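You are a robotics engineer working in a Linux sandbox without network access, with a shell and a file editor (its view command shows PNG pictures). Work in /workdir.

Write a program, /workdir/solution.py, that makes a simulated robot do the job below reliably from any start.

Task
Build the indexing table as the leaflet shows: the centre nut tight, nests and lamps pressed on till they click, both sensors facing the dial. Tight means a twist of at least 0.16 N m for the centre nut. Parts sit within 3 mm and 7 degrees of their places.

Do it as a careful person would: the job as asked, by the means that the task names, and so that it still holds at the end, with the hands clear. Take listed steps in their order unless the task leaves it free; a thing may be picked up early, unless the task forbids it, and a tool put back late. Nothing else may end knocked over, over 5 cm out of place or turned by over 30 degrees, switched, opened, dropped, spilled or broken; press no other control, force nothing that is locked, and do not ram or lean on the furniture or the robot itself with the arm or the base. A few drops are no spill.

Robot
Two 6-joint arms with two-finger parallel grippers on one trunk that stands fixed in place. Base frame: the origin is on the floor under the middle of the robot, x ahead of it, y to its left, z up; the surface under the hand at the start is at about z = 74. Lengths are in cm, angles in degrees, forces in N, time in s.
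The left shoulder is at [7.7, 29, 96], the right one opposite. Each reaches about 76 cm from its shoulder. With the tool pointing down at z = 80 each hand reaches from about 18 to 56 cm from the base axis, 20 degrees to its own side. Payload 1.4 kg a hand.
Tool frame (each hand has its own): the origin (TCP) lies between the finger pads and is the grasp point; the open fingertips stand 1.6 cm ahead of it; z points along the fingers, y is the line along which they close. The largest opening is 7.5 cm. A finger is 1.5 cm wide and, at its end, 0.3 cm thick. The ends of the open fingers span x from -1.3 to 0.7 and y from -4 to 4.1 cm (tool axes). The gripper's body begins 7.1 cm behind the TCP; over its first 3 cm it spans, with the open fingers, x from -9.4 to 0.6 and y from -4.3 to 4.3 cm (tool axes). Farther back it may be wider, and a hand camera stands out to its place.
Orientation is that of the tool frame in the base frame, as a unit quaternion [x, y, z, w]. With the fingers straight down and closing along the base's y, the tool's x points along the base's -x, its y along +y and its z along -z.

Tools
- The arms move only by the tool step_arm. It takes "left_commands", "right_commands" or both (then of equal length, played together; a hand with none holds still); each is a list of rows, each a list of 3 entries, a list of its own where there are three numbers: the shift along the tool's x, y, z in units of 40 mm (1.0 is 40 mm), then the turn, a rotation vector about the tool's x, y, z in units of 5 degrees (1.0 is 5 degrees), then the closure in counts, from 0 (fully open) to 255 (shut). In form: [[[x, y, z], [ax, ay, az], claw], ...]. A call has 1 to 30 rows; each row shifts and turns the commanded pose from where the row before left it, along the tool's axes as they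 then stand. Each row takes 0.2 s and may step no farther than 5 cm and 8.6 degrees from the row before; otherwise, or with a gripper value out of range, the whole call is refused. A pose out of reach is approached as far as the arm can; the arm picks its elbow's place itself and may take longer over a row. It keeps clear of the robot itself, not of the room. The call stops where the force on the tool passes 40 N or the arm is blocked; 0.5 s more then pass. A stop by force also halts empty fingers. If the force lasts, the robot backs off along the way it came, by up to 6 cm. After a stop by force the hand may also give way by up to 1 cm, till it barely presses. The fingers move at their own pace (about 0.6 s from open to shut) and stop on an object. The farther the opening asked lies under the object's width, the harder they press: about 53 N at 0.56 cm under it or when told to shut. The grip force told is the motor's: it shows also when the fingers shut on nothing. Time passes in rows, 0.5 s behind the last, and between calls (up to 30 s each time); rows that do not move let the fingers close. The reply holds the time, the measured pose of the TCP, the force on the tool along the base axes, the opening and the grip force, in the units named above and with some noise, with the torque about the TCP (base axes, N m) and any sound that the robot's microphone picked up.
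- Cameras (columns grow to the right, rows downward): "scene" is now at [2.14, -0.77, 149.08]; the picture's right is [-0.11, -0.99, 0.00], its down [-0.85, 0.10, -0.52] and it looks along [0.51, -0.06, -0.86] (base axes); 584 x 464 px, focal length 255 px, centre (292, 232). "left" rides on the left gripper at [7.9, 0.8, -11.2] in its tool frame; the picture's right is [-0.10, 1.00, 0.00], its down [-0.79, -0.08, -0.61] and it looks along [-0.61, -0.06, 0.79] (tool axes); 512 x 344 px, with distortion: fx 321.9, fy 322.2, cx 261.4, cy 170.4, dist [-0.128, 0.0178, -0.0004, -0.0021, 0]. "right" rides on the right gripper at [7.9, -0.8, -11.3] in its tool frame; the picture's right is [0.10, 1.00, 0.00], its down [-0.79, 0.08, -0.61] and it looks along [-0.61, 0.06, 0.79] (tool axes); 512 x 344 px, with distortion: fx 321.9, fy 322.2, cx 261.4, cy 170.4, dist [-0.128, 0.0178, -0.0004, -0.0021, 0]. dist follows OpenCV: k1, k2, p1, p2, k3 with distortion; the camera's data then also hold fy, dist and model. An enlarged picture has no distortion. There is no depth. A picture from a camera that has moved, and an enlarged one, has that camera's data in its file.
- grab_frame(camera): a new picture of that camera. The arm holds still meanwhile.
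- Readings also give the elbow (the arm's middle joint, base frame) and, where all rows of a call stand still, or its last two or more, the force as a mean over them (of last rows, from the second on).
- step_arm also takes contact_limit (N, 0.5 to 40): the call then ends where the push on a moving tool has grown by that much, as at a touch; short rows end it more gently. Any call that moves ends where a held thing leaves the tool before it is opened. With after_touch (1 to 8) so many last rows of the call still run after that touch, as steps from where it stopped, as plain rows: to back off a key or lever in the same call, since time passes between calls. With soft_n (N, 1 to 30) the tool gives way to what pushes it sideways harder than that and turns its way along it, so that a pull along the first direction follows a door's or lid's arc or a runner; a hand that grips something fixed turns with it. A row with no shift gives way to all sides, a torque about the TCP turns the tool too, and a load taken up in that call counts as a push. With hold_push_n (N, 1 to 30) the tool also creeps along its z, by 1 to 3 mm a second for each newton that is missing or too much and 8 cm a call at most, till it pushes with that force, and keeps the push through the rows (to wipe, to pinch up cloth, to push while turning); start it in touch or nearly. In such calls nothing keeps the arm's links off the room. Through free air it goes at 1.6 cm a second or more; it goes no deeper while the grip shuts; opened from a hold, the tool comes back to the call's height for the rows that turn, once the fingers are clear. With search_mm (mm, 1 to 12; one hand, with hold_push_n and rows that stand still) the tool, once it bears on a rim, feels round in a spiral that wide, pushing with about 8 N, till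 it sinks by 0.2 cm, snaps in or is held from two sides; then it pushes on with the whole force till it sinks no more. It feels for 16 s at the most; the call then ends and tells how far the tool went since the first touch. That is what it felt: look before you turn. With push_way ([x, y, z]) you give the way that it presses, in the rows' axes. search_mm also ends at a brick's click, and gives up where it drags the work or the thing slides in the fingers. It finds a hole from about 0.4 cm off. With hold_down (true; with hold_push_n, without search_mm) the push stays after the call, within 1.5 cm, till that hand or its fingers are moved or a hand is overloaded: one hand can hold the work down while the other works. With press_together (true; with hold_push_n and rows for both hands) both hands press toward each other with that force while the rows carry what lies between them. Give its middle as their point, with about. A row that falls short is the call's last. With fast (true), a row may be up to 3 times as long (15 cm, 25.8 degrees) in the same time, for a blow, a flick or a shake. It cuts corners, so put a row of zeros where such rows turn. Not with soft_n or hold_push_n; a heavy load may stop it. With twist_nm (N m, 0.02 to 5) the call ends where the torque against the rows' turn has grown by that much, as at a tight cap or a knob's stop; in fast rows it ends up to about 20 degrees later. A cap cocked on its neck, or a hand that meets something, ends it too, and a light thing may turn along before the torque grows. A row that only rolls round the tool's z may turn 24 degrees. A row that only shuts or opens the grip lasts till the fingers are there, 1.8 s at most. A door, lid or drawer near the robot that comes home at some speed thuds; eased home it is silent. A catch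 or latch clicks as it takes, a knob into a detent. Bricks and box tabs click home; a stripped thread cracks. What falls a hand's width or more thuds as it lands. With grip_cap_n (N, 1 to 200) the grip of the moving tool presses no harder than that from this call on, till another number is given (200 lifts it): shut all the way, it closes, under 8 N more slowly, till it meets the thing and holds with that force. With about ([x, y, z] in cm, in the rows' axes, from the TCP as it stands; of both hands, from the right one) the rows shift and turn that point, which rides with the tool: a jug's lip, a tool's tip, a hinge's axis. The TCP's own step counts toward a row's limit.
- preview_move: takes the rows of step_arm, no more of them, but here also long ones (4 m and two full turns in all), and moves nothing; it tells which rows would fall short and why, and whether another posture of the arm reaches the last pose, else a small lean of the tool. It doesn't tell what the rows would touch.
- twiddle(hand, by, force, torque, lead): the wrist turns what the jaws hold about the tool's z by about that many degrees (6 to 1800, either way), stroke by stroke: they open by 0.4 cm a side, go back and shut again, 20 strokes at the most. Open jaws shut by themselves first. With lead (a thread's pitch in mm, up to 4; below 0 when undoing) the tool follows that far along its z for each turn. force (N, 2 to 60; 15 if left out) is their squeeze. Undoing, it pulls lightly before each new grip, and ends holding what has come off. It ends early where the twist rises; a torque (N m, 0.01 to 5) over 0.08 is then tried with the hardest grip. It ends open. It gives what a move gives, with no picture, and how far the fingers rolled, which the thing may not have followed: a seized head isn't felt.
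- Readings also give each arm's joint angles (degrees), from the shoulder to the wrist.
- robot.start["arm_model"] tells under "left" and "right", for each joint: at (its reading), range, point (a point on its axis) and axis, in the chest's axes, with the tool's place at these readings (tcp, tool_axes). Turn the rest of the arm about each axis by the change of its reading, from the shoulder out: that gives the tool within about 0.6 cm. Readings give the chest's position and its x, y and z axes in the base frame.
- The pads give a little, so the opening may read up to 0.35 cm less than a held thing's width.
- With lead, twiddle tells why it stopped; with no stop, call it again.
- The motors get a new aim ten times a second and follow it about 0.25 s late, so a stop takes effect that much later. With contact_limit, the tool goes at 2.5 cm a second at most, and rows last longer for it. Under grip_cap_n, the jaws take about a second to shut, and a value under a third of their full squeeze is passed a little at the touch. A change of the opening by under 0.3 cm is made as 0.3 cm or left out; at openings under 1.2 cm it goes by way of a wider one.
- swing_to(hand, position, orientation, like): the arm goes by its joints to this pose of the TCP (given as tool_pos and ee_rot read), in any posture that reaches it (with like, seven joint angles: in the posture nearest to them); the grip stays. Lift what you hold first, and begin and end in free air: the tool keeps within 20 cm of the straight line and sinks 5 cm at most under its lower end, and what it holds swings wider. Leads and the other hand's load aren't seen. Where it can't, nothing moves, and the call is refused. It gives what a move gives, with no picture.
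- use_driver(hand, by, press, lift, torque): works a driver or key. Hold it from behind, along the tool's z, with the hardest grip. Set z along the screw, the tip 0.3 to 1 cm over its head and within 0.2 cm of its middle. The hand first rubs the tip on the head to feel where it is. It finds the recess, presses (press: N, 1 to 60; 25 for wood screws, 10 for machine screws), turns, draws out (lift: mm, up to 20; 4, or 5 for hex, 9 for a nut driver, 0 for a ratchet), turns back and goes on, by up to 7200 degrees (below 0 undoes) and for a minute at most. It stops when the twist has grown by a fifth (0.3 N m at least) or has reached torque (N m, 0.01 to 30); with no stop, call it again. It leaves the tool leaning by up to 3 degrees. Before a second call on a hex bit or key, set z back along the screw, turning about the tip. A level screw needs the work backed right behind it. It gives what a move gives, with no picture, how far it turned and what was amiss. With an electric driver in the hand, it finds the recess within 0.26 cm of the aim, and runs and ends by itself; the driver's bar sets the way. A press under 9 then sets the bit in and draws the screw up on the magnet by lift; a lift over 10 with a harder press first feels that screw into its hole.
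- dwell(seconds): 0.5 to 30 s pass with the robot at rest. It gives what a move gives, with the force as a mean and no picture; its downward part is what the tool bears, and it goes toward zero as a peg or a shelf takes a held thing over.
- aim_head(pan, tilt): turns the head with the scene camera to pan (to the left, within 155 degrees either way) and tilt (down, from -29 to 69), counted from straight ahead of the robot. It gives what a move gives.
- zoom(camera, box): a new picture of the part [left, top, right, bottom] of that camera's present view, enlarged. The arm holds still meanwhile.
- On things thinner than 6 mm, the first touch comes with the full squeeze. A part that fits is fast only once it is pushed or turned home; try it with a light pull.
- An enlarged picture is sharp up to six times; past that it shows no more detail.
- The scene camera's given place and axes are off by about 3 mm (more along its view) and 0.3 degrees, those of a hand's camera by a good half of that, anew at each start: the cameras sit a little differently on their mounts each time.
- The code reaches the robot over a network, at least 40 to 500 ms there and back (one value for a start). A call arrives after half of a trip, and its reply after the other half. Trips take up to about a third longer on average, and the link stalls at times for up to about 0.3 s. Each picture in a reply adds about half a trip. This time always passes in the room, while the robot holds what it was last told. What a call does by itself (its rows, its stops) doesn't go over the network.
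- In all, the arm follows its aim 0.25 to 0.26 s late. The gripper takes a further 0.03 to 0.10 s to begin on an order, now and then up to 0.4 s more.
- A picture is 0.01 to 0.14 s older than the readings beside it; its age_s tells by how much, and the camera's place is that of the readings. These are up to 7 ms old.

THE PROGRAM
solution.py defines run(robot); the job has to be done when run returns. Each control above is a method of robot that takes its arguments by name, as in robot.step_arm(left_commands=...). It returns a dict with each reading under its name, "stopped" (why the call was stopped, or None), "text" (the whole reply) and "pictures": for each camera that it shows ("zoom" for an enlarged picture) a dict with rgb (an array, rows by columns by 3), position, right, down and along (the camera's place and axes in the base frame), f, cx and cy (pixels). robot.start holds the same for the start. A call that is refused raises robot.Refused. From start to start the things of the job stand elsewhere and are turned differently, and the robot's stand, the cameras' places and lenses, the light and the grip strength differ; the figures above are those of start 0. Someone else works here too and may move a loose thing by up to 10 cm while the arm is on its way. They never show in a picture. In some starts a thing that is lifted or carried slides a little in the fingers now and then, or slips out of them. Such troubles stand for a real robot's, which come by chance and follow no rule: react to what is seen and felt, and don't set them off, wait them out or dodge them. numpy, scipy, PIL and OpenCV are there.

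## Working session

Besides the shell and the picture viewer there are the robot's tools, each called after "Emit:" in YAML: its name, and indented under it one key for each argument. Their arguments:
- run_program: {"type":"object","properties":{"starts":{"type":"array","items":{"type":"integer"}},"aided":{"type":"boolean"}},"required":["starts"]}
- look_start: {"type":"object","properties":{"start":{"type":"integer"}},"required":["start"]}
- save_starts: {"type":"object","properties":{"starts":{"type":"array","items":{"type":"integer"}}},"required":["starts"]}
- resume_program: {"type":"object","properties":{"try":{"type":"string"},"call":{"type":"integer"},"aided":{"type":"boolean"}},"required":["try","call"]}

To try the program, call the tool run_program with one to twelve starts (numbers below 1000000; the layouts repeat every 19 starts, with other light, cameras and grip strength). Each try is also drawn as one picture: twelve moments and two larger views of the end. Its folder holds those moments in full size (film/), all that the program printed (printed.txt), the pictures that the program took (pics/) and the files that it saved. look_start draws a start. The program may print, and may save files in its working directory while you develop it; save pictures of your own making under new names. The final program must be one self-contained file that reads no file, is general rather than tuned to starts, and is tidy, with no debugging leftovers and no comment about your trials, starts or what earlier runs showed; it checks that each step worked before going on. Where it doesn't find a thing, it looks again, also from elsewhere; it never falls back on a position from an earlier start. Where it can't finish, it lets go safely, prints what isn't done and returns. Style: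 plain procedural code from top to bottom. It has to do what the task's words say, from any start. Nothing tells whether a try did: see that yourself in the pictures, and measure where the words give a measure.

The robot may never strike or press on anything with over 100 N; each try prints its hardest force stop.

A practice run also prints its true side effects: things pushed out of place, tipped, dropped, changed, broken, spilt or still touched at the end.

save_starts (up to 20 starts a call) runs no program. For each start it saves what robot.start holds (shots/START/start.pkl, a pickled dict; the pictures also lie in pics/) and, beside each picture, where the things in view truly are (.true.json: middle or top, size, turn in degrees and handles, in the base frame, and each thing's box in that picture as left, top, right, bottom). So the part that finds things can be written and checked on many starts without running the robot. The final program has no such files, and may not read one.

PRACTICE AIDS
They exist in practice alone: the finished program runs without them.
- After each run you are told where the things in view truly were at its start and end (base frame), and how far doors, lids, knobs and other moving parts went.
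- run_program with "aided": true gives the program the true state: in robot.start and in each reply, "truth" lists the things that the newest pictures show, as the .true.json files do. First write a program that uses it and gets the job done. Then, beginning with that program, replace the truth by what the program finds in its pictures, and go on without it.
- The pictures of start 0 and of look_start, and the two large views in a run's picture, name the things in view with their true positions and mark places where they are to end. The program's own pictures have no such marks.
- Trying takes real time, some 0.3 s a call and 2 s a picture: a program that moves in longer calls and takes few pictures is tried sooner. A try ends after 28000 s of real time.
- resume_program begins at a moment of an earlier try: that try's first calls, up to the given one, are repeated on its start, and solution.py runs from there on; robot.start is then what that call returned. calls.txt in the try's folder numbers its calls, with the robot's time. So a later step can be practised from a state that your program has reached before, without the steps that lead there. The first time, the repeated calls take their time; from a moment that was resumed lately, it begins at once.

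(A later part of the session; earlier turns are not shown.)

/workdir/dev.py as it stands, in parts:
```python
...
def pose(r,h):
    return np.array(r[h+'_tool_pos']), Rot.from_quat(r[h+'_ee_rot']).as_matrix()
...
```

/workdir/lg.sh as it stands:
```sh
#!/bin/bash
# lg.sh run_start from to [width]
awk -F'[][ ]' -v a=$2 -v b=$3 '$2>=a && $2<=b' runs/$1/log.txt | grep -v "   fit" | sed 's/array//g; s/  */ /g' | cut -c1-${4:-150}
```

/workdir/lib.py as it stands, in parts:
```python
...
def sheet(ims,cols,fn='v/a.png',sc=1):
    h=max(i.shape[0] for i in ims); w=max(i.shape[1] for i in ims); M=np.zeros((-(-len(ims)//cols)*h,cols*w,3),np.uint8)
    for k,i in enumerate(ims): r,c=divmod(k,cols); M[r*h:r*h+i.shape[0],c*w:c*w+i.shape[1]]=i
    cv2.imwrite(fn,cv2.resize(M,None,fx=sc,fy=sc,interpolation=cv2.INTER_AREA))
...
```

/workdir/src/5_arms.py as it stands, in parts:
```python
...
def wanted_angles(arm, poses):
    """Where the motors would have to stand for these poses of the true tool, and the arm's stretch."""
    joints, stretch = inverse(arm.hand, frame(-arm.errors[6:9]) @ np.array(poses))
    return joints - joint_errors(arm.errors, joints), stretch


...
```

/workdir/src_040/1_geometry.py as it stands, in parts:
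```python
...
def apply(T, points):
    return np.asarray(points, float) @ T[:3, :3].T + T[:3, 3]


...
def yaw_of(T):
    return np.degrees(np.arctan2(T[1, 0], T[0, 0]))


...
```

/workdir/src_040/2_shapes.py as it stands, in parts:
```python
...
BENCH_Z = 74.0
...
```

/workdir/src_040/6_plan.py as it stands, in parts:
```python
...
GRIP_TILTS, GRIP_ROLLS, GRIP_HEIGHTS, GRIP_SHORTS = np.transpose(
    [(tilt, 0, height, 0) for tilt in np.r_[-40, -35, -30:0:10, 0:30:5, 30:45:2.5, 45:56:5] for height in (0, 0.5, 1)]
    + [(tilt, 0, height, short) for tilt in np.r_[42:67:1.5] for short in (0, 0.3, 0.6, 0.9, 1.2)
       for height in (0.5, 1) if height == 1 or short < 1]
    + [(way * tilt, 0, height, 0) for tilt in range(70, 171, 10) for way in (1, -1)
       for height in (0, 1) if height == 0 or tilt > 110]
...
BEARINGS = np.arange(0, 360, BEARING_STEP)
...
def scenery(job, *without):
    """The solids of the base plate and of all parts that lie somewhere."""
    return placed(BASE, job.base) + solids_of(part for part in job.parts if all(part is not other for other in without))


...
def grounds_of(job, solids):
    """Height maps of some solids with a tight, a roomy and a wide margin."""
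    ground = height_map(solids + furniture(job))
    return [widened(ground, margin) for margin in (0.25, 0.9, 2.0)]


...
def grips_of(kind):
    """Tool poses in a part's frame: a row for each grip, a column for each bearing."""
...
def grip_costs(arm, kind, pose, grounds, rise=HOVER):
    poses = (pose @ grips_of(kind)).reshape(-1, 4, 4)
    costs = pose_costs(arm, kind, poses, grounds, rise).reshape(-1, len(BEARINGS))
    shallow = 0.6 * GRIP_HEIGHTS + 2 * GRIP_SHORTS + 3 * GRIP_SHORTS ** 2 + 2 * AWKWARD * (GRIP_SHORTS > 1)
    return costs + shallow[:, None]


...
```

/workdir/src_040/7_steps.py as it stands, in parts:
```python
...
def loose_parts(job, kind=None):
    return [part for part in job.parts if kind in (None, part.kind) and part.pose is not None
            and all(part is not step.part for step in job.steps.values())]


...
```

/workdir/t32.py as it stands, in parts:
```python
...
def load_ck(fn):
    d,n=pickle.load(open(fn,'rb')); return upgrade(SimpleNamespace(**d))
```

```bash
cd /workdir && cat src/5_arms.py
```

```text
# ---------------------------------------------------------------- the arms

SIDES = {"left": 1, "right": -1}
UPPER_ARM = 26.4
FOREARM = np.array([-6, 0, 24.5])
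WRIST = 7.4
HAND = np.array([4.4, 0, 16.63])
FULL_STRETCH = 51.1    # from the shoulder to the wrist; beyond it the arm is too straight to be steered
JOINT_RANGE = np.array([[-145, -88, 2, -88, -88, -118], [145, 118, 175, 88, 88, 118]])
STIFFNESS = np.radians([80, 80, 80, 10, 10, 10])            # N m for each degree that a joint is off its aim
FRICTION = np.array([0.18, 0.7, 0.4, 0.33, 0.27, 0.25])    # how far a moving joint trails its aim
BACKLASH = np.array([0.14, 0, 0, 0, 0.05, 0.05])
SHAKE = np.r_[np.linspace(2.0, 0.45, 12) * (-1) ** np.arange(1, 13), 0]    # in units of friction
OPENING = 7.5
LIGHT_GRIP, FIRM_GRIP = 25, 200
PAD = np.array([0.07, 0, 1.1])     # the middle of the fingertips' pads in the tool frame

# An arm's errors: six joint offsets, a shift of the shoulder, three sags, six of the camera's mount.
USUAL_ERRORS = np.r_[np.zeros(9), 0.2, 0.25, 0.05, np.zeros(6)]
ERROR_SPREAD = np.r_[0.6, 0.6, 0.6, 3, 3, 4, 1, 1, 0.5, [0.12] * 3, [0.12] * 3, [0.17] * 3]


def shoulder(hand):
    return np.array([6, 30 * SIDES[hand], 96.0])


def forward(hand, joints):
    """The tool's pose at these joint angles; a list of them gives a stack of poses."""
    swing, lift, elbow, pitch, yaw, roll = np.asarray(joints, float).T
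    wrist = rot("y", lift + elbow + pitch)
    R = wrist @ rot("x", yaw) @ rot("z", roll)
    place = [2, 0, 0] + rot("y", lift)[..., 2] * UPPER_ARM + rot("y", lift + elbow) @ FOREARM
    return frame(shoulder(hand), rot("z", swing)) @ frame(place + wrist[..., 2] * WRIST + R @ HAND, R)


def inverse(hand, T):
    """The joint angles for a pose or a stack of poses, and how far the arm has to stretch."""
    x, y, z = (T[..., :3, 3] - T[..., :3, :3] @ HAND - shoulder(hand)).T
    swing = np.degrees(np.arctan2(y, x))
    R = rot("z", -swing) @ T[..., :3, :3]
    pitch = np.arctan2(R[..., 0, 2], R[..., 2, 2]) % (2 * np.pi)
    out, up = np.hypot(x, y) - 2 - WRIST * np.sin(pitch), z - WRIST * np.cos(pitch)
    stretch, fore = np.hypot(out, up), norm(FOREARM)
    span = np.clip(stretch, 5, FULL_STRETCH)
    bend = np.arccos((span ** 2 - UPPER_ARM ** 2 - fore ** 2) / (2 * UPPER_ARM * fore))
    lift = np.arctan2(out, up) - np.arctan2(fore * np.sin(bend), UPPER_ARM + fore * np.cos(bend))
    elbow = bend + np.arctan2(-FOREARM[0], FOREARM[2])
    rest = [lift, elbow, pitch - lift - elbow, -np.arcsin(R[..., 1, 2]), np.arctan2(R[..., 1, 0], R[..., 1, 1])]
    return np.stack([swing, *np.degrees(rest)], -1), stretch


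def tool_turn(yaw, tilt):
    """Fingers down and closing level, leaning by tilt toward the bearing yaw."""
    return rot("z", yaw) @ rot("y", -np.asarray(tilt, float)) @ np.diag([-1.0, 1, -1])


def joint_errors(errors, joints):
    """What the true joint angles have beyond the motors': offsets, and sag under the arm's weight."""
    angles = np.radians(np.cumsum(joints[..., 1:4], -1) + [0, -13.8, 0])
    levers = np.cumsum((np.sin(angles) * [2.6, 2.5, 1.5])[..., ::-1], -1)[..., ::-1] - [4, 2.5, 0.4]
    extra = np.zeros(joints.shape)
    extra[..., 1:4] = levers * errors[9:12]
    return errors[:6] + extra


def true_pose(arm, joints, errors):
    return frame(errors[6:9]) @ forward(arm.hand, joints + joint_errors(errors, joints))


def tool_pose(arm):
    return true_pose(arm, arm.motors + arm.slack, arm.errors)


def camera_pose(arm):
    return tool_pose(arm) @ nudged(arm.mount, arm.errors[12:])


def read_pose(hand, reply):
    return frame(reply[hand + "_tool_pos"], Rotation.from_quat(reply[hand + "_ee_rot"]).as_matrix())


def read_joints(hand, reply):
    """The motors' angles, refined by the finer reading of the tool's pose."""
    told = np.delete(reply[hand + "_joint angles"], 2) - [0, 0, 0, 0, 90, 0]
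    joints = told * np.where([1, 0, 0, 0, 1, 1], -SIDES[hand], 1)
    pose, *others = forward(hand, joints + np.vstack([np.zeros(6), 0.1 * np.eye(6)]))
    weights = np.repeat([3, 1], 3)
    slopes = np.array([weights * step_to(pose, other) / 0.1 for other in others])
    miss = weights * step_to(pose, read_pose(hand, reply))
    return joints + np.linalg.solve(slopes @ slopes.T + np.eye(6), slopes @ miss)


def new_arm(hand, start):
    motors, gap = read_joints(hand, start), start[hand + "_finger_gap"]
    mount = inv(read_pose(hand, start)) @ as_view(start["pictures"][hand])["pose"]
    return SimpleNamespace(hand=hand, motors=motors, aim=motors, slack=np.zeros(6), droop=np.zeros(6),
                           mount=mount, body=np.r_[filling(BODY, 1.6), filling(camera_housing(mount), 0.8)],
                           errors=USUAL_ERRORS, sightings=[], gap=gap, asked_gap=gap, gain=1.0, load=None, hold=None)


def take_readings(job, reply):
    for arm in job.arms.values():
        motors = read_joints(arm.hand, reply)
        arm.slack = np.clip(arm.slack - (motors - arm.motors), -BACKLASH, BACKLASH)
        arm.motors, arm.gap = motors, reply[arm.hand + "_finger_gap"]
        if arm.load is not None:
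            heard = str(reply.get("heard"))
            arm.load.clicked = "snap" in heard or (arm.load.clicked and "pop" not in heard)
    return reply


def bearing(arm, joints, push=0.0):
    """How far aims must lie off these joint angles to carry the load and press it down by so many newtons."""
    weight, point = (0, PAD) if arm.load is None else (KINDS[arm.load.kind].weight, arm.hold[:3, 3])
    here, *others = [forward(arm.hand, joints + turn)[..., 2, :] @ np.r_[point, 1]
                     for turn in np.vstack([np.zeros(6), 0.01 * np.eye(6)])]
    levers = (np.stack(others, -1) - here[..., None]) / 100 / np.radians(0.01)
    return arm.droop + (weight - push) * levers / STIFFNESS


def stay(job, arm, joints=None):
    """Tells an arm to be where it is, or at joint angles near by, so that its aim is known."""
    joints = arm.motors if joints is None else joints
    aim = joints + bearing(arm, joints)
    pose, arm.aim = forward(arm.hand, aim), arm.motors
    with suppress(job.robot.Refused):
        take_readings(job, job.robot.swing_to(hand=arm.hand, position=pose[:3, 3].tolist(),
                                              orientation=Rotation.from_matrix(pose[:3, :3]).as_quat().tolist()))
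        arm.aim = aim


def play(job, arm, aims, **options):
    """Plays rows through these joint angles, until they end or are stopped."""
    closure, rows = int(round(255 * (1 - arm.asked_gap / OPENING))), []
    for aim in aims:
        step = step_to(*forward(arm.hand, [arm.aim, aim]))
        count = int(max(norm(step[:3]) / 4.6, norm(step[3:]) / 8)) + 1
        poses = forward(arm.hand, np.linspace(arm.aim, aim, count + 1))
        rows += [[(step[:3] / 4).tolist(), (step[3:] / 5).tolist(), closure] for step in map(step_to, poses, poses[1:])]
        arm.aim = aim
    for first in range(0, len(rows), 30):
        reply = take_readings(job, job.robot.step_arm(**{arm.hand + "_commands": rows[first:first + 30]}, **options))
        if not reply["stopped"] and "out of reach" in reply["text"]:
            reply = dict(reply, stopped="out of reach")
        if reply["stopped"]:
            slipped = "left the tool" in reply["stopped"]
            if slipped:
                arm.load = None
            stay(job, arm)
            require(not slipped, "it slipped out of the fingers")
            break
    return reply


def paced(arm, aims, pace):
    """Aims along the same way, at most pace apart, with a soft start and end."""
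    aims = np.vstack([arm.aim, aims])
    poses = forward(arm.hand, aims)
    steps = np.array(list(map(step_to, poses, poses[1:])))
    effort = np.r_[0, np.cumsum(np.maximum(norm(steps[:, :3]) / pace, norm(steps[:, 3:]) / 7.5) + 1e-6)]
    count = int(np.ceil(effort[-1])) + 1
    speed = np.minimum(np.minimum(np.arange(count), np.arange(count)[::-1]) + 1, 2.0)
    marks = np.cumsum(speed) / speed.sum() * effort[-1]
    return np.array([np.interp(marks, effort, angles) for angles in aims.T]).T


def wanted_angles(arm, poses):
    """Where the motors would have to stand for these poses of the true tool, and the arm's stretch."""
    joints, stretch = inverse(arm.hand, frame(-arm.errors[6:9]) @ np.array(poses))
    return joints - joint_errors(arm.errors, joints), stretch


def motor_angles(arm, poses):
    return np.clip(wanted_angles(arm, poses)[0], *(JOINT_RANGE + [[1], [-1]]))


def leading(arm, poses, push=0.0, share=1.0):
    """Aims that lead the true tool through poses, ahead of each joint by a share of its friction."""
    goals = motor_angles(arm, poses)
    reached, way, aims = arm.motors + arm.slack, np.zeros(6), []
    for goal in goals:
        moving = np.abs(goal - reached) > 0.05
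        reached, way = np.where(moving, goal, reached), np.where(moving, np.sign(goal - reached), way)
        aims.append(reached + way * (share * FRICTION + BACKLASH))
    return aims + bearing(arm, goals, push)


def follow(job, arm, poses, pace=4.0):
    require(not play(job, arm, paced(arm, leading(arm, poses), pace))["stopped"], "the arm met something")


def line(start, end):
    """Poses on the straight way to end, about a centimetre apart."""
    step = step_to(start, end)
    count = int(max(norm(step[:3]), norm(step[3:]) / 4)) + 1
    return [nudged(start, step * share) for share in np.arange(1, count + 1) / count]


def move(job, arm, goal, pace=2.0):
    follow(job, arm, line(tool_pose(arm), goal), pace)


def settle(job, arm, goal, learning=0.0):
    """Moves to a near pose, where a fading shake frees the joints of their friction and play.

    In free air, a share of what the joints then rest off their goal is learnt as their droop.
    """
    stay(job, arm)
    joints = motor_angles(arm, goal)
    shake = SHAKE[:, None] * (FRICTION + BACKLASH) * [1, 1, 1, -1, 1, 1]
    going = paced(arm, leading(arm, line(tool_pose(arm), goal)), 1.5)
    play(job, arm, np.r_[going, joints + bearing(arm, joints) + shake])
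    arm.slack = np.zeros(6)
    arm.droop = arm.droop + learning * np.clip(joints - arm.motors, -0.7, 0.7)


def creep(job, arm, goal):
    """Moves to a near pose without passing it, making up bit by bit for what the joints trail."""
    stay(job, arm)
    joints = motor_angles(arm, goal)
    play(job, arm, paced(arm, leading(arm, line(tool_pose(arm), goal), share=0.5), 1.0))
    for _ in range(6):
        miss = joints - arm.motors - arm.slack
        if norm(tool_pose(arm)[:3, 3] - true_pose(arm, joints, arm.errors)[:3, 3]) < 0.12:
            break
        way, lag = np.sign(miss), arm.aim - bearing(arm, joints) - arm.motors
        lead = way * np.clip(way * lag, 0.5 * FRICTION, 2.2 * FRICTION)
        play(job, arm, [np.where(np.abs(miss) > 0.04, arm.aim - lag + lead + miss, arm.aim)] * 2)


def lower(job, arm, goal, push):
    """A short, slow move that ends pressing down by so many newtons."""
    joints = motor_angles(arm, goal)
    lead = np.clip((joints - arm.motors) / 0.15, -1, 1) * (FRICTION + BACKLASH)
    going = np.linspace(arm.motors, joints, 6)[1:] + lead + bearing(arm, joints)
    play(job, arm, np.r_[going, np.linspace(going[-1], joints + bearing(arm, joints, push), 4)[1:]])


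def set_gap(job, arm, gap, **options):
    arm.asked_gap = min(gap, OPENING)
    play(job, arm, [arm.aim], **options)


# ---------------------------------------------------------------- the gripper and its camera

def hull(corners):
    corners = np.array(corners, float)
    planes = np.unique(ConvexHull(corners).equations.round(6), axis=0)
    return dict(corners=corners, planes=planes, pose=np.eye(4), colour=None)


def box(xs, ys, zs):
    return hull([(x, y, z) for x in xs for y in ys for z in zs])


def finger(side):
    """A finger whose inner face lies at y = 0."""
    sections = [(1.62, -0.45, 0.4, 0.3), (1.42, -0.75, 0.58, 0.35), (-1, -3.1, 0.65, 0.9), (-3.7, -5.8, 0.7, 1.9),
                (-5.3, -7.4, 0.7, 2.5)]
    return hull([(x, side * y, z) for z, back, front, thick in sections for x in (back, front) for y in (0, thick)])


def camera_housing(mount):
    """A cube behind the camera, and its stalk."""
    cube = dict(box((-1.05, 1.05), (-1.05, 1.05), (-2.1, 0)), pose=mount)
    ends = np.array([[0, 0, mount[2, 3] - 0.8], apply(mount, (0, 0, -1))])
    return [cube, hull([end + (0, y, z) for end in ends for y in (-0.6, 0.6) for z in (-0.6, 0.6)])]


def filling(solids, spacing):
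    """Points spread through convex solids."""
    points = []
    for solid in solids:
        corners = corners_of([solid])
        shares = np.linspace(0, 1, int(norm(np.ptp(corners, axis=0)) / spacing) + 2)[:, None, None, None]
        points.append((corners[:, None] * (1 - shares) + corners[None] * shares).reshape(-1, 3))
    points = np.vstack(points)
    return points[np.unique(np.round(points / spacing), axis=0, return_index=True)[1]]


FINGERS = {side: finger(side) for side in (1, -1)}
BODY = [box((-9.4, 0.7), (-5.5, 5.5), (-7.1, -5.3)), box((-9.4, 0.7), (-4.5, 4.5), (-21, -7.1))]
FINGER_POINTS = filling([FINGERS[1]], 0.6)
SIGHT_LINE = np.vstack([np.linspace((7.9, 0, -11.2), (1.2, y, -0.5), 14) for y in (-1, 0, 1)])


def fingers_at(gap):
    return [dict(FINGERS[side], pose=flat(y=side * gap / 2)) for side in (1, -1)]


def finger_points(gap):
    points = FINGER_POINTS + [0, gap / 2, 0]
    return np.r_[points, points * [1, -1, 1]]


def in_the_way(arm):
    """The solids of a hand that hide things from its camera: the fingers, their carriage and what they hold."""
    solids = fingers_at(arm.gap) + BODY[:1]
    if arm.load is not None:
        solids += placed(KINDS[arm.load.kind].model, arm.hold)
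    return placed(solids, tool_pose(arm))


def hand_view(job, arm, middle=None, radius=None):
    """A picture of the hand's camera: all of it, or enlarged round a ball."""
    wide = job.wide[arm.hand]
    size = np.array(wide["rgb"].shape[1::-1], float)
    centre, half = size / 2, size / 2
    if middle is not None:
        view = dict(wide, pose=camera_pose(arm))
        half = half * np.clip(radius * wide["f"] / norm(middle - view["pose"][:3, 3]) / half[1], 0.25, 1)
        centre = np.clip(project(view, middle), half, size - half)
    picture = job.robot.zoom(camera=arm.hand, box=np.r_[centre - half, centre + half].tolist())["pictures"]["zoom"]
    return dict(as_view(picture, arm.gain), pose=camera_pose(arm))


def note_sighting(arm, found):
    """Keeps a fit of the base plate for the arm's calibration."""
    scatter = np.linalg.inv(found["info"] + 1e-3 * np.eye(6)) + np.diag(np.repeat([0.04, 0.08], 3) ** 2)
    arm.sightings.append((arm.motors + arm.slack, inv(camera_pose(arm)) @ found["pose"],
                          np.linalg.inv(np.linalg.cholesky(scatter))))


def calibrate(job, arm):
    """Fits the arm's errors to all its sightings of the base plate."""
    joints, seen, weights = map(np.array, zip(*arm.sightings))

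    def residuals(errors):
        miss = inv(job.base) @ true_pose(arm, joints, errors) @ nudged(arm.mount, errors[12:]) @ seen
        steps = np.c_[miss[:, :3, 3], np.degrees(Rotation.from_matrix(miss[:, :3, :3]).as_rotvec())]
        return np.r_[(weights @ steps[..., None]).ravel(), (errors - USUAL_ERRORS) / ERROR_SPREAD]

    arm.errors = least_squares(residuals, arm.errors, loss="soft_l1", f_scale=2, x_scale=ERROR_SPREAD).x
```

View /workdir/v/a.png

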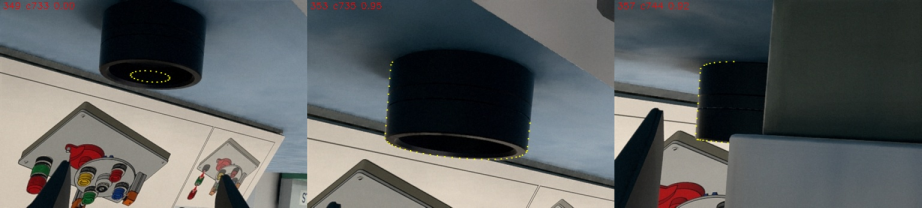

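```bash
cd /workdir && cat runs/03[589]_start*/log.txt runs/041_start*/log.txt 2>/dev/null | wc -l; for r in runs/03[356789]_start* runs/041_start*; do n=${r##*start}; grep -H "CARRY" $r/log.txt | grep -v "short 0.0" | sed "s/^runs.//; s/.log.txt//; s/array//; s/  */ /g; s/^/L$((n % 19)) /" ; done | sort -V | cut -c1-170; grep -n "KINDS = " -A32 src/2_shapes.py | cut -c1-130
```

```text
58612
L0 041_start228:[966 1392] CARRY post -> (([46., 30.]), 0) left tilt 66.0 short 0.3 cost 10.748 from [49.99 42.04 74.93] lean 90
L1 037_start58:[326 1013] CARRY dial -> (([47., 40.]), 0) left tilt 58.5 short 0.3 cost 12.445 from [63.57 9.83 77.59] lean 34
L6 039_start120:[637 1256] CARRY nut -> (([45.57, 21.57]), 90) left tilt 66.0 short 0.3 cost 16.04 from [24.98 7.85 74.33] lean 86
L6 039_start120:[677 1354] CARRY nut -> (([41., 11.]), 0) left tilt 57.0 short 0.3 cost 10.964 from [24.9 8.12 75.32] lean 88
L9 033_start47:[932 1483] CARRY sensor -> (([38., 54.]), 0) left tilt 52.5 short 0.3 cost 10.767 from [68.19 0.44 74. ] lean 0
L9 037_start66:[326 478] CARRY dial -> (([ 55., -47.]), 0) right tilt 42.0 short 1.2 cost 79.554 from [36.86 -0.58 74. ] lean 0
L9 037_start66:[363 551] CARRY dial -> (([55., 22.]), 0) left tilt 42.0 short 1.2 cost 80.692 from [36.86 -0.58 74. ] lean 0
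L9 037_start66:[400 625] CARRY dial -> (([ 55., -47.]), 0) right tilt 42.0 short 1.2 cost 82.554 from [36.86 -0.58 74. ] lean 0
L9 037_start66:[437 697] CARRY dial -> (([55., 22.]), 0) left tilt 42.0 short 1.2 cost 84.1 from [36.86 -0.58 74. ] lean 0
L9 037_start66:[474 770] CARRY dial -> (([ 55., -47.]), 0) right tilt 42.0 short 1.2 cost 85.554 from [36.86 -0.58 74. ] lean 0
L9 037_start66:[498 818] CARRY dial -> (([55., 22.]), 0) left tilt 42.0 short 1.2 cost 87.1 from [36.86 -0.58 74. ] lean 0
L9 038_start104:[1046 1702] CARRY sensor -> (([46., 30.]), 0) left tilt 49.5 short 0.9 cost 18.351 from [68.99 0.15 74. ] lean 0
L11 036_start49:[652 950] CARRY nest -> (([33., 0.]), 0) right tilt 57.0 short 0.9 cost 16.808 from [36.32 -3.65 75.9 ] lean 91
L11 039_start125:[904 1266] CARRY post -> (([46., 30.]), 0) left tilt 63.0 short 0.3 cost 20.473 from [72.15 27.72 75.48] lean 90
L11 041_start220:[804 1156] CARRY nest -> (([ 38.68, -53.32]), 90) right tilt 66.0 short 0.9 cost 28.282 from [ 38.03 -16.72 75.83] lean 88
L13 039_start127:[743 1110] CARRY nest -> (([38., 54.]), 0) left tilt 42.0 short 0.9 cost 31.902 from [66.98 11.39 74. ] lean 0
L15 039_start129:[1089 1816] CARRY green workpiece -> (([ 38., -54.]), 0) right tilt 58.5 short 0.3 cost 11.549 from [57.6 -6.11 79.06] lean 37
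L15 039_start129:[1105 1889] CARRY green workpiece -> (([ 38., -54.]), 0) right tilt 58.5 short 0.6 cost 14.214 from [59.34 -5.91 77.27] lean 35
L16 033_start16:[570 989] CARRY nest -> (([37., 0.]), 0) right tilt 58.5 short 0.3 cost 28.114 from [70.84 -0.54 74. ] lean 0
L16 033_start35:[49 85] CARRY nest -> (([35., 6.]), 0) right tilt 58.5 short 0.3 cost 28.15 from [69.3 -0.64 74. ] lean 0
L16 035_start54:[50 79] CARRY red lamp -> (([37., 6.]), 0) right tilt 63.0 short 0.9 cost 33.567 from [ 79.13 -27.12 74. ] lean 0
L16 035_start73:[49 77] CARRY red lamp -> (([36., -7.]), 0) right tilt 61.5 short 0.9 cost 33.646 from [ 79.47 -25.64 74. ] lean 0
L16 035_start73:[658 1189] CARRY nest -> (([36., 1.]), 0) right tilt 57.0 short 0.9 cost 18.871 from [70.21 0.38 74. ] lean 0
L16 038_start111:[54 73] CARRY red lamp -> (([ 45., -39.]), 0) right tilt 63.0 short 0.9 cost 48.567 from [ 79.9 -26.12 74. ] lean 0
L16 038_start111:[647 1088] CARRY nest -> (([ 40., -16.]), 0) right tilt 57.0 short 0.9 cost 19.487 from [70.55 -0.1 74. ] lean 0
L16 038_start111:[1155 2030] CARRY sensor -> (([46., 30.]), 0) left tilt 60.0 short 0.6 cost 18.779 from [ 37.99 -16.19 76.42] lean 89
L16 041_start225:[50 57] CARRY red lamp -> (([ 45., -39.]), 0) right tilt 61.5 short 0.9 cost 33.045 from [ 79.96 -26.74 74. ] lean 0
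L16 041_start225:[728 1006] CARRY nest -> (([ 40., -16.]), 0) right tilt 57.0 short 0.6 cost 15.488 from [70.73 -0.68 74. ] lean 0
162:KINDS = {
163-    "dial": kind_of(dial_model(), 4.16, (1.0, 1.4), 3.0, turn=90),
164-    "crank": kind_of(crank_model(), 2.56, (1.7, 2.0), 0.6, turn=360),
165-    "star wheel": kind_of(star_model(), 3.18, (1.2, 1.8), 0.6, turn=90),
166-    "post": kind_of(post_model(), 2.8, (4.8, 5.2), 1.0, turn=90, flats=90, alike=[upturned(6.2)]),
167-    "sensor": kind_of(sensor_model(), 2.6, (0.9, 1.8), 0.3, turn=360, flats=180, marks=sensor_marks(),
168-                      alike=flat(z=1.35) @ frame(R=Rotation.create_group("O").as_matrix()) @ flat(z=-1.35)),
169-    "green lamp": kind_of(lamp_model("green"), 3.4, (1.3, 2.5), 0.3),
170-    "red lamp": kind_of(lamp_model("red"), 3.4, (1.3, 2.6), 0.3),
171-    "nest": kind_of([cylinder(3.77, 0, 1.92, "black", lines="Tfs", bevels=(0.06, 0.05))], 3.8, (0.65, 1.2), 0.2,
172-                    alike=[upturned(1.92)], marks=[hole(1.45, 0, upturned(0), 0.05)]),
173-    "nut": kind_of(nut_model(), 3.0, (0.55, 0.95), 0.2, alike=[upturned(2.07)],
174-                   marks=[hole(size, 0, upturned(0), 0.03) for size in (0.88, 1.78)]),
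175-    **{shade + " workpiece": kind_of(ring_model(3.0, 2.4, 2.0, shade, (0.09, 0.04), 0), 3.0, (1.4, 1.7), 0.2,
176-                                     alike=[upturned(2.4)], marks=[hole(2.0, 2.4)])
177-       for shade in ("blue", "green", "yellow", "red")},
178-    "tall bush": kind_of(ring_model(2.8, 1.8, 1.35, "yellow", (0.03, 0.05), 0.06), 2.8, (0.6, 1.1), 0.3),
179-    "short bush": kind_of(ring_model(2.8, 1.2, 1.3, "white", (0.03, 0.03), 0.06), 2.8, (0.35, 0.6), 0.1),
180-}
```

```bash
cd /workdir && cat devhooks.py xf.py build.py lib.py | cut -c1-200
```

```text
# ======== dev hooks
import pickle, time, os, base64, traceback
np.set_printoptions(precision=2,suppress=True,linewidth=200)
_LOG=open('log.txt','w'); _N=[0,0,0.]; _T0=time.time()
def log(*a):
    print('[%d %.0f]'%(_N[1],_N[2]),*[round(float(x),3) if isinstance(x,(float,np.floating)) else x for x in a],file=_LOG,flush=True)
def _draw(view,items,blockers=()):
    im=np.clip(view['rgb'][:,:,::-1],0,255).astype(np.uint8).copy()
    for (model,T),col in zip(items,[(0,255,255),(255,0,255),(0,255,0),(0,128,255)]*19):
        X,u,n=visible_edges(view,model,T,blockers)
        for x,y in u: cv2.circle(im,(int(x*16),int(y*16)),9,col,-1,cv2.LINE_AA,4)
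    return im
_fit=fit; KEEP=[False]; QUIET=[False]
_find_parts=find_parts
def find_parts(*a):
    QUIET[0]=True
    try: return _find_parts(*a)
    finally: QUIET[0]=False
def fit(view,model,T,spread,blockers=(),reaches=(6,4,3,2)):
    f=_fit(view,model,T,spread,blockers,reaches)
    if view['rgb'].shape[1]==512 and len(model) and not QUIET[0]:
        _N[0]+=1; os.makedirs('f',exist_ok=True)
        im=_draw(view,[(model,f['pose'])],blockers); cv2.putText(im,'%d c%d %.2f'%(_N[0],_N[1],f['share']),(4,14),0,.5,(0,0,255),1)
        cv2.imwrite('f/%03d.jpg'%_N[0],im)
        name=next((k for k,v in KINDS.items() if v.model[0]['corners'] is model[0]['corners']),'model')
        log('   fit',_N[0],name,'share %.2f n %d'%(f['share'],f['count']),step_to(T,f['pose']))
        if KEEP[0]: pickle.dump(dict(rgb=cv2.imencode('.png',np.clip(view['rgb'],0,255).astype('uint8'))[1],view={k:view[k] for k in('f','centre','pose')},name=name,T=T,pose=f['pose'],blockers=blocker
    return f
class _Robot:
    def __init__(s,r): s._r=r; s.start=r.start; s.Refused=r.Refused; s.last=r.start
    def __getattr__(s,n):
        def call(**kw):
            r=getattr(s._r,n)(**kw); _N[1]+=1
            if 'time_s' in r: _N[2]=r['time_s']; s.last=r
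            opts={k:v for k,v in kw.items() if not k.endswith('commands')}
            if n not in('zoom','grab_frame'):
                h=kw.get('hand') or ('left' if 'left_commands' in kw else 'right')
                extra={k:v for k,v in r.items() if k not in s.start and k not in('stopped','text','pictures','truth','stops so far') and not k.startswith('stopped') and 'allow' not in k and 'mean' not
                if VERBOSE[0] or r.get('stopped') or extra: log('  ',n,h[0],len(kw.get(h+'_commands',[])),opts or '','F',r.get(h+'_wrist_force'),'gap',r.get(h+'_finger_gap'),r.get(h+'_finger_force'),r
            return r
        return call
VERBOSE=[True]
def checkpoint(job,name):
    d={k:v for k,v in vars(job).items() if k not in('robot','wide')}
    d['wide']={h:dict(v,rgb=np.zeros((344,512,0))) for h,v in job.wide.items()}
    pickle.dump((d,_N[1]),open(f'ck_{name}.pkl','wb')); log('checkpoint',name,'call',_N[1])
def restore(robot,blob):
    d,n=pickle.loads(base64.b64decode(blob)); _N[1]=n
    return SimpleNamespace(robot=robot,**d)
def shot(job,name,cam='scene',at=None,mag=5):
    p=job.robot.grab_frame(camera=cam)['pictures'][cam]
    if at is not None:
        v=as_view(p); size=np.array(p['rgb'].shape[1::-1]); c=np.clip(project(v,at),size/mag/2,size-size/mag/2)
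        p=job.robot.zoom(camera=cam,box=np.r_[c-size/mag/2,c+size/mag/2].tolist())['pictures']['zoom']
    cv2.imwrite(f's_{name}.jpg',p['rgb'][:,:,::-1]); return p

def keep_survey(job,view):
    im=_draw(view,[(KINDS[p.kind].model,p.pose) for p in job.parts if p.pose is not None]); cv2.imwrite('survey%d.jpg'%_N[1],im)
    cv2.imwrite('survey%d.png'%_N[1],np.clip(view['rgb'][:,:,::-1],0,255).astype('uint8'))
    pickle.dump(dict(view={k:view[k] for k in('f','centre','pose')},job={k:v for k,v in vars(job).items() if k not in('robot','wide')}),open('survey%d.pkl'%_N[1],'wb'))
_next_plan=next_plan; _CK=set()
def next_plan(job,step):
    if step.name not in _CK: _CK.add(step.name); checkpoint(job,step.name.replace(' ','_'))
    return _next_plan(job,step)
def go(job):
    try:
        work(job)
        if next_step(job): log('FAILED',next_step(job).name)
        checkpoint(job,'end')
        clear_hands(job)
        for arm in job.arms.values(): park(job,arm)
        shot(job,'end',at=apply(job.base,(1.5,-2,3)),mag=4)
    except Exception: log('CRASH',traceback.format_exc())
    log('END',len(done_steps(job)),'real',time.time()-_T0)


def run(robot):
    robot=_Robot(robot); VERBOSE[0]=False; KEEP[0]=True
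    go(restore(robot,BLOB) if 'BLOB' in globals() else new_job(robot))
# usage: build.py [exp.py [checkpoint.pkl]]  -> solution.py   (no args: clean build, log(...) lines stripped)
import sys,glob,base64,re
s=''.join(open(f).read() for f in sorted(glob.glob('/workdir/src/[1-9]_*.py')))
if len(sys.argv)>1:
    s+=open('/workdir/devhooks.py').read()
    if len(sys.argv)>2: s+='BLOB=%r\n'%base64.b64encode(open(sys.argv[2],'rb').read())
    s+=open(sys.argv[1]).read()
else: s=re.sub(r'(?m)^ *log\(.*\n','',s)
open('/workdir/solution.py','w').write(s.rstrip('\n')+'\n'); compile(s,'solution','exec')
import glob,pickle,time,os
for f in sorted(glob.glob('/workdir/src/[1-9]_*.py')): exec(compile(open(f).read(),f,'exec'))
np.set_printoptions(precision=2,suppress=True,linewidth=170)
def draw(view,items,sc=1,blockers=()):
    im=cv2.resize(np.clip(view['rgb'][:,:,::-1],0,255).astype(np.uint8),None,fx=sc,fy=sc,interpolation=cv2.INTER_CUBIC)
    for (model,T),col in zip(items,[(0,255,255),(255,0,255),(0,255,0),(0,128,255)]*19):
        X,u,n=visible_edges(view,model,T,blockers)
        for x,y in (u+.5)*sc-.5: cv2.circle(im,(int(x*16),int(y*16)),10,col,-1,cv2.LINE_AA,4)
    return im
def sheet(ims,cols,fn='v/a.png',sc=1):
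    h=max(i.shape[0] for i in ims); w=max(i.shape[1] for i in ims); M=np.zeros((-(-len(ims)//cols)*h,cols*w,3),np.uint8)
    for k,i in enumerate(ims): r,c=divmod(k,cols); M[r*h:r*h+i.shape[0],c*w:c*w+i.shape[1]]=i
    cv2.imwrite(fn,cv2.resize(M,None,fx=sc,fy=sc,interpolation=cv2.INTER_AREA))
def log(*a): pass
```

```bash
cd /workdir && cat t32.py | head -20; cat > t62.py <<'E'
from t32 import *
for run in ('041_start225','038_start111','035_start73'):
    try: job=load_ck(f'runs/{run}/ck_nest_for_red.pkl')
    except Exception as e: print(run,e); continue
    part=max(loose_parts(job,'nest'),key=lambda p:p.pose[0,3])
    print(run,'base',job.base[:3,3],yaw_of(job.base),'nest',part.pose[:3,3])
    g=grounds_of(job,scenery(job,part))
    for h,arm in job.arms.items():
        print(h,'err',arm.errors[:12])
        c=grip_costs(arm,'nest',part.pose,g)
        order=np.argsort(c.min(1))[:5]
        for r in order:
            col=c[r].argmin(); P=part.pose@grips_of('nest')[r,col]
            j,s=wanted_angles(arm,[P]); cam=apply(P,arm.body)[:,2].min()-BENCH_Z
            print('  tilt',GRIP_TILTS[r],'h',GRIP_HEIGHTS[r],'short',GRIP_SHORTS[r],'bear',BEARINGS[col],'cost %.1f'%c[r,col],'stretch',s,'cam %.2f'%cam,j[0])
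E
python3 t62.py; for r in 038_start111 035_start73; do grep -A14 "CARRY nest.*short 0.9" runs/$r/log.txt | grep -v "  fit" | cut -c1-140; done
```

```text
from lib import *
def upgrade(job):
    job.__dict__.setdefault('accepted',[]); job.__dict__.setdefault('hints',[])
    for p in job.parts: p.__dict__.setdefault('moves',0)
    for a in job.arms.values(): a.body=np.r_[filling(BODY, 1.6), filling(camera_housing(a.mount), 0.8)]
    return job
def load_ck(fn):
    d,n=pickle.load(open(fn,'rb')); return upgrade(SimpleNamespace(**d))
041_start225 base [51.48  6.85 76.6 ] 0.1354050972301299 nest [70.73 -0.68 74.  ]
left err [ 0.98  0.19  0.09  0.31  2.29  1.57  0.52 -0.11  0.07  0.08  0.24  0.08]
  tilt -40.0 h 0.0 short 0.0 bear 0 cost inf stretch [87.4] cam 0.23 [-22.12  84.51  30.25 103.03  11.12 -18.08]
  tilt -40.0 h 0.5 short 0.0 bear 0 cost inf stretch [87.39] cam 0.51 [-22.12  84.33  30.25 103.21  11.12 -18.08]
  tilt -40.0 h 1.0 short 0.0 bear 0 cost inf stretch [87.37] cam 0.78 [-22.12  84.15  30.25 103.39  11.12 -18.08]
  tilt -35.0 h 0.0 short 0.0 bear 0 cost inf stretch [85.9] cam 1.19 [-22.37  83.49  30.22  99.09   9.79 -19.36]
  tilt -35.0 h 0.5 short 0.0 bear 0 cost inf stretch [85.89] cam 1.46 [-22.37  83.31  30.22  99.27   9.79 -19.36]
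right err [-0.75  0.11 -0.5  -0.35 -1.24 -1.53  0.04 -0.07 -0.42  0.13  0.23  0.07]
  tilt 57.0 h 0.5 short 0.6 bear 45 cost 8.2 stretch [51.07] cam 0.43 [ 20.74  83.99  30.85  10.91 -19.54 -12.73]
  tilt 57.0 h 1.0 short 0.6 bear 45 cost 8.4 stretch [51.05] cam 0.70 [ 20.74  83.59  31.03  11.13 -19.54 -12.73]
  tilt 57.0 h 0.5 short 0.9 bear 40 cost 9.4 stretch [50.28] cam 0.43 [ 21.67  79.61  40.21   4.82 -14.68  -9.14]
  tilt 57.0 h 1.0 short 0.9 bear 45 cost 9.5 stretch [50.78] cam 0.70 [ 20.61  81.82  34.68   9.28 -19.64 -12.8 ]
  tilt 55.5 h 0.5 short 0.9 bear 40 cost 9.7 stretch [50.71] cam 0.86 [ 21.78  81.27  35.63   9.24 -14.31  -9.48]
038_start111 base [51.29  7.36 76.6 ] 0.32252932400628287 nest [70.55 -0.1  74.  ]
left err [ 1.08  0.54 -0.08  0.19  2.21  1.36  0.22  0.36  0.37  0.07  0.19  0.07]
  tilt -40.0 h 0.0 short 0.0 bear 0 cost inf stretch [87.49] cam 0.24 [-22.13  84.36  30.37 102.95  11.14 -17.79]
  tilt -40.0 h 0.5 short 0.0 bear 0 cost inf stretch [87.48] cam 0.51 [-22.13  84.18  30.37 103.13  11.14 -17.79]
  tilt -40.0 h 1.0 short 0.0 bear 0 cost inf stretch [87.46] cam 0.79 [-22.13  84.    30.37 103.31  11.14 -17.79]
  tilt -35.0 h 0.0 short 0.0 bear 0 cost inf stretch [85.98] cam 1.19 [-22.37  83.35  30.35  99.01   9.81 -19.07]
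  tilt -35.0 h 0.5 short 0.0 bear 0 cost inf stretch [85.98] cam 1.47 [-22.37  83.16  30.35  99.19   9.81 -19.07]
right err [-0.67  0.27 -0.1  -0.86 -1.26 -1.6  -0.22  0.17  0.26  0.06  0.23  0.09]
  tilt 57.0 h 0.5 short 0.9 bear 45 cost 10.1 stretch [51.03] cam 0.36 [ 20.82  84.47  31.05  10.29 -19.38 -12.55]
  tilt 57.0 h 1.0 short 0.9 bear 45 cost 10.3 stretch [51.01] cam 0.63 [ 20.82  84.05  31.27  10.48 -19.38 -12.55]
  tilt 58.5 h 1.0 short 0.0 bear 40 cost 21.1 stretch [50.94] cam 0.20 [ 22.05  84.29  32.22   6.59 -14.54  -8.38]
  tilt 58.5 h 1.0 short 0.3 bear 40 cost 21.8 stretch [50.66] cam 0.20 [ 21.95  82.58  35.76   4.77 -14.62  -8.44]
  tilt 57.0 h 0.5 short 0.3 bear 40 cost 21.8 stretch [51.08] cam 0.36 [ 22.06  85.02  30.2    9.42 -14.27  -8.79]
035_start73 base [50.96  7.86 76.6 ] 0.21547871141977362 nest [70.21  0.38 74.  ]
left err [ 0.91  0.04  0.15  0.47  2.16  1.3   0.1   0.9  -0.19  0.14  0.17 -0.02]
  tilt -40.0 h 0.0 short 0.0 bear 0 cost inf stretch [87.27] cam 0.24 [-22.05  84.48  30.12 102.91  11.25 -17.79]
  tilt -40.0 h 0.5 short 0.0 bear 0 cost inf stretch [87.26] cam 0.51 [-22.05  84.3   30.12 103.09  11.25 -17.79]
  tilt -40.0 h 1.0 short 0.0 bear 0 cost inf stretch [87.25] cam 0.79 [-22.05  84.12  30.12 103.27  11.25 -17.79]
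  tilt -35.0 h 0.0 short 0.0 bear 0 cost inf stretch [85.78] cam 1.19 [-22.29  83.45  30.1   98.98   9.91 -19.08]
  tilt -35.0 h 0.5 short 0.0 bear 0 cost inf stretch [85.77] cam 1.47 [-22.29  83.27  30.1   99.17   9.91 -19.08]
right err [-1.08 -0.03 -0.2  -0.49 -1.29 -1.92 -0.65  1.16 -0.01  0.09  0.22  0.04]
  tilt 57.0 h 0.5 short 0.9 bear 45 cost 10.0 stretch [50.92] cam 0.37 [ 20.73  83.68  32.61   9.65 -19.76 -12.55]
  tilt 57.0 h 1.0 short 0.9 bear 45 cost 10.2 stretch [50.91] cam 0.64 [ 20.73  83.28  32.8    9.87 -19.76 -12.55]
  tilt 58.5 h 1.0 short 0.0 bear 40 cost 21.0 stretch [50.82] cam 0.21 [ 21.96  83.44  33.89   5.86 -14.93  -8.35]
  tilt 57.0 h 0.5 short 0.3 bear 40 cost 21.6 stretch [50.97] cam 0.37 [ 21.97  84.1   32.03   8.61 -14.65  -8.76]
  tilt 58.5 h 1.0 short 0.3 bear 40 cost 21.7 stretch [50.54] cam 0.21 [ 21.86  81.85  37.2    4.17 -15.01  -8.4 ]
[647 1088] CARRY nest -> (array([ 40., -16.]), 0) right tilt 57.0 short 0.9 cost 19.487 from [70.55 -0.1  74.  ] lean 0
[652 1114]   look nest 1.955 [ 0.04 -0.09 -0.16 -0.17  0.05  0.  ]
[652 1114]   alike 1.926 [1.93 1.64]
[658 1189] CARRY nest -> (array([36.,  1.]), 0) right tilt 57.0 short 0.9 cost 18.871 from [70.21  0.38 74.  ] lean 0
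[664 1218]   look nest 1.091 0.942 [ 0.13 -0.25 -0.28 -0.2  -0.02 -0.  ]
[666 1221]   look nest 1.114 0.867 [-0.13 -0.13 -0.38 -0.32 -0.03 -0.  ]
```

```bash
cd /workdir && ./lg.sh 038_start111 647 676 130 | head -20; ./lg.sh 035_start73 658 687 130 | head -14; echo; ./lg.sh 041_start225 50 75 130 | head -12;  ./lg.sh 038_start111 54 80 130 | head -12; grep "^\[744" runs/041_start225/log.txt; ls runs/041_start225/pics | tail -40 | head -5; cat runs/041_start225/printed.txt | tail -5
```

```text
[647 1088] SEATED nest for yellow [-0.01 0.05 -0.02 0.05 -0.02 0. ] 1.0 45
[647 1088] checkpoint nest_for_red call 647
[647 1088] CARRY nest -> (([ 40., -16.]), 0) right tilt 57.0 short 0.9 cost 19.487 from [70.55 -0.1 74. ] lean 0
[652 1114] look nest 1.955 [ 0.04 -0.09 -0.16 -0.17 0.05 0. ]
[652 1114] alike 1.926 [1.93 1.64]
[654 1116] look nest 2.091 [-0.07 -0.05 -0.23 -0.29 0.04 0. ]
[667 1130] grip miss [ 0.02 -0.04 0.09]
[668 1132] gap 3.67
[668 1132] turn cost 2.594
[671 1138] hold [ 0.01 0.02 0.09 0.02 0.18 -0. ] 0.887 loose [ 0.07 0.19 0.1 0.12 -0.08 -0. ] 1.0 
[672 1140] sink 0.0 [-0.1 -0.01 -0.1 -0.28 0.21 0.15]
[673 1143] sink -1.0 [ 0.85 0.34 -0.16 0.81 -2.03 0.26]
[676 1147] CARRY nest -> nest for red right tilt 25.0 short 0.0 cost 0.665 from [ 40.85 -15.66 74. ] lean 0
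[658 1189] SEATED nest for yellow [ 0.02 -0.01 -0.04 0.01 0.01 -0. ] 1.0 46
[658 1189] checkpoint nest_for_red call 658
[658 1189] CARRY nest -> (([36., 1.]), 0) right tilt 57.0 short 0.9 cost 18.871 from [70.21 0.38 74. ] lean 0
[664 1218] look nest 1.091 0.942 [ 0.13 -0.25 -0.28 -0.2 -0.02 -0. ]
[666 1221] look nest 1.114 0.867 [-0.13 -0.13 -0.38 -0.32 -0.03 -0. ]
[677 1235] look nest 1.086 0.966 [ 0.05 0.06 -0.21 -0.3 -0.09 0. ]
[677 1235] grip miss [-0.2 -0.17 -0.15]
[678 1238] gap 3.53
[678 1238] turn cost 17.594
[682 1246] hold [-0. 0.01 -0.02 -0.04 -0.07 -0. ] 0.957 loose [-0. 0.05 -0. 0.52 -0.62 -0. ] 1.0 
[683 1249] sink 0.0 [-0.05 -0.01 0.22 -0.01 0.05 0.19]
[684 1252] sink -0.778 [-0.07 0.19 0.19 0.42 -0.29 0.23]
[687 1256] CARRY nest -> nest for red left tilt 5.0 short 0.0 cost 0.029 from [36.17 1.12 74. ] lean 0

[50 57] checkpoint tall_bush call 50
[50 57] CARRY red lamp -> (([ 45., -39.]), 0) right tilt 61.5 short 0.9 cost 33.045 from [ 79.96 -26.74 74. ] lean 0
[54 81] look red lamp 1.811 [-0.31 -0.49 -0.73 -0.05 -0.01 -0. ]
[56 82] look red lamp 1.829 [ 0.46 0.07 -0.86 -0.09 0.06 -0. ]
[73 98] look red lamp 1.751 [ 0.34 0.13 -0.74 0.04 0.03 -0. ]
[73 98] grip miss [-0.41 -0.29 -0.41]
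[54 73] checkpoint tall_bush call 54
[54 73] CARRY red lamp -> (([ 45., -39.]), 0) right tilt 63.0 short 0.9 cost 48.567 from [ 79.9 -26.12 74. ] lean 0
[58 106] look red lamp 1.889 [ 0.09 -0.61 -0.7 -0.03 -0. -0. ]
[60 108] look red lamp 1.791 [ 0.14 0.1 -0.81 -0.04 0.02 -0. ]
[77 127] look red lamp 1.355 [ 0.18 0.14 -0.75 0.09 0.01 -0. ]
[77 127] grip miss [-0.26 -0.09 0.15]
[78 130] gap 3.28
[78 130] turn cost 2.974
[744 1031]    fit 354 nest share 0.96 n 26 [ 0.18  0.18  0.06  0.    0.01 -0.  ]
[744 1031]    fit 355 nest share 0.96 n 26 [ 0.35  0.01  0.08  0.    0.01 -0.  ]
[744 1031]    fit 356 nest share 0.92 n 26 [ 0.03  0.03 -0.    0.01 -0.   -0.  ]
[744 1031]    fit 357 nest share 0.92 n 26 [ 0.08 -0.02  0.07  0.01 -0.   -0.  ]
[744 1031]   look nest 1.903 [ 0.18  0.15 -0.43 -0.17  0.08  0.  ]
[744 1031]   grip miss [-0.22 -0.17 -0.06]
851_zoom.json
851_zoom.png
852_zoom.json
852_zoom.png
853_zoom.json
nest for red: no hand gets at it
nest for red: no hand gets at it
nest for red: no hand gets at it
nest for red: no hand gets at it
nest for red: no hand gets at it
```

```bash
cd /workdir && ls runs/041_start225/pics | grep "^7[34]" | tr '\n' ' '; python3 - <<'E'
import cv2
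a=cv2.imread('runs/041_start225/f/357.jpg'); b=cv2.imread('runs/041_start225/s_trouble745.jpg')
b=cv2.resize(b[90:262,170:426],None,fx=2,fy=2,interpolation=cv2.INTER_CUBIC)
a=cv2.convertScaleAbs(a,alpha=1.6)
cv2.imwrite('v/a.png',cv2.hconcat([a,b]))
E
```

```text
733_zoom.json 733_zoom.png 734_zoom.json 734_zoom.png 741_zoom.json 741_zoom.png 743_zoom.json 743_zoom.png Traceback (most recent call last):
  File "<stdin>", line 5, in <module>
cv2.error: OpenCV(4.12.0) /io/opencv/modules/core/src/matrix_operations.cpp:64: error: (-215:Assertion failed) src[i].dims <= 2 && src[i].rows == src[0].rows && src[i].type() == src[0].type() in function 'hconcat'
```

View /workdir/v/a.png

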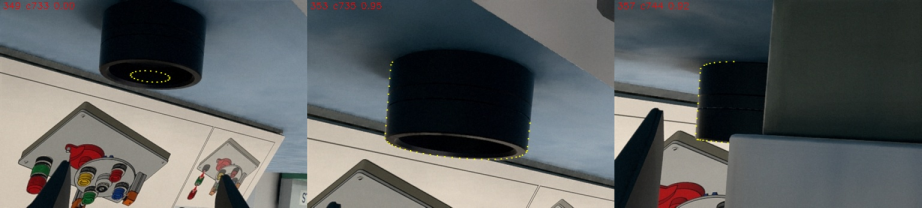

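```bash
cd /workdir && python3 - <<'E'
import cv2
from lib import sheet
a=cv2.imread('runs/041_start225/f/357.jpg'); b=cv2.imread('runs/041_start225/s_trouble745.jpg'); c=cv2.imread('runs/041_start225/survey759.jpg')
print(a.shape,b.shape,c.shape)
b=cv2.resize(b[110:225,220:390],None,fx=3,fy=3,interpolation=cv2.INTER_CUBIC)
a=cv2.convertScaleAbs(a,alpha=1.6)
sheet([a,b],2)
E
```

```text
(346, 512, 3) (464, 584, 3) (696, 2252, 3)
```

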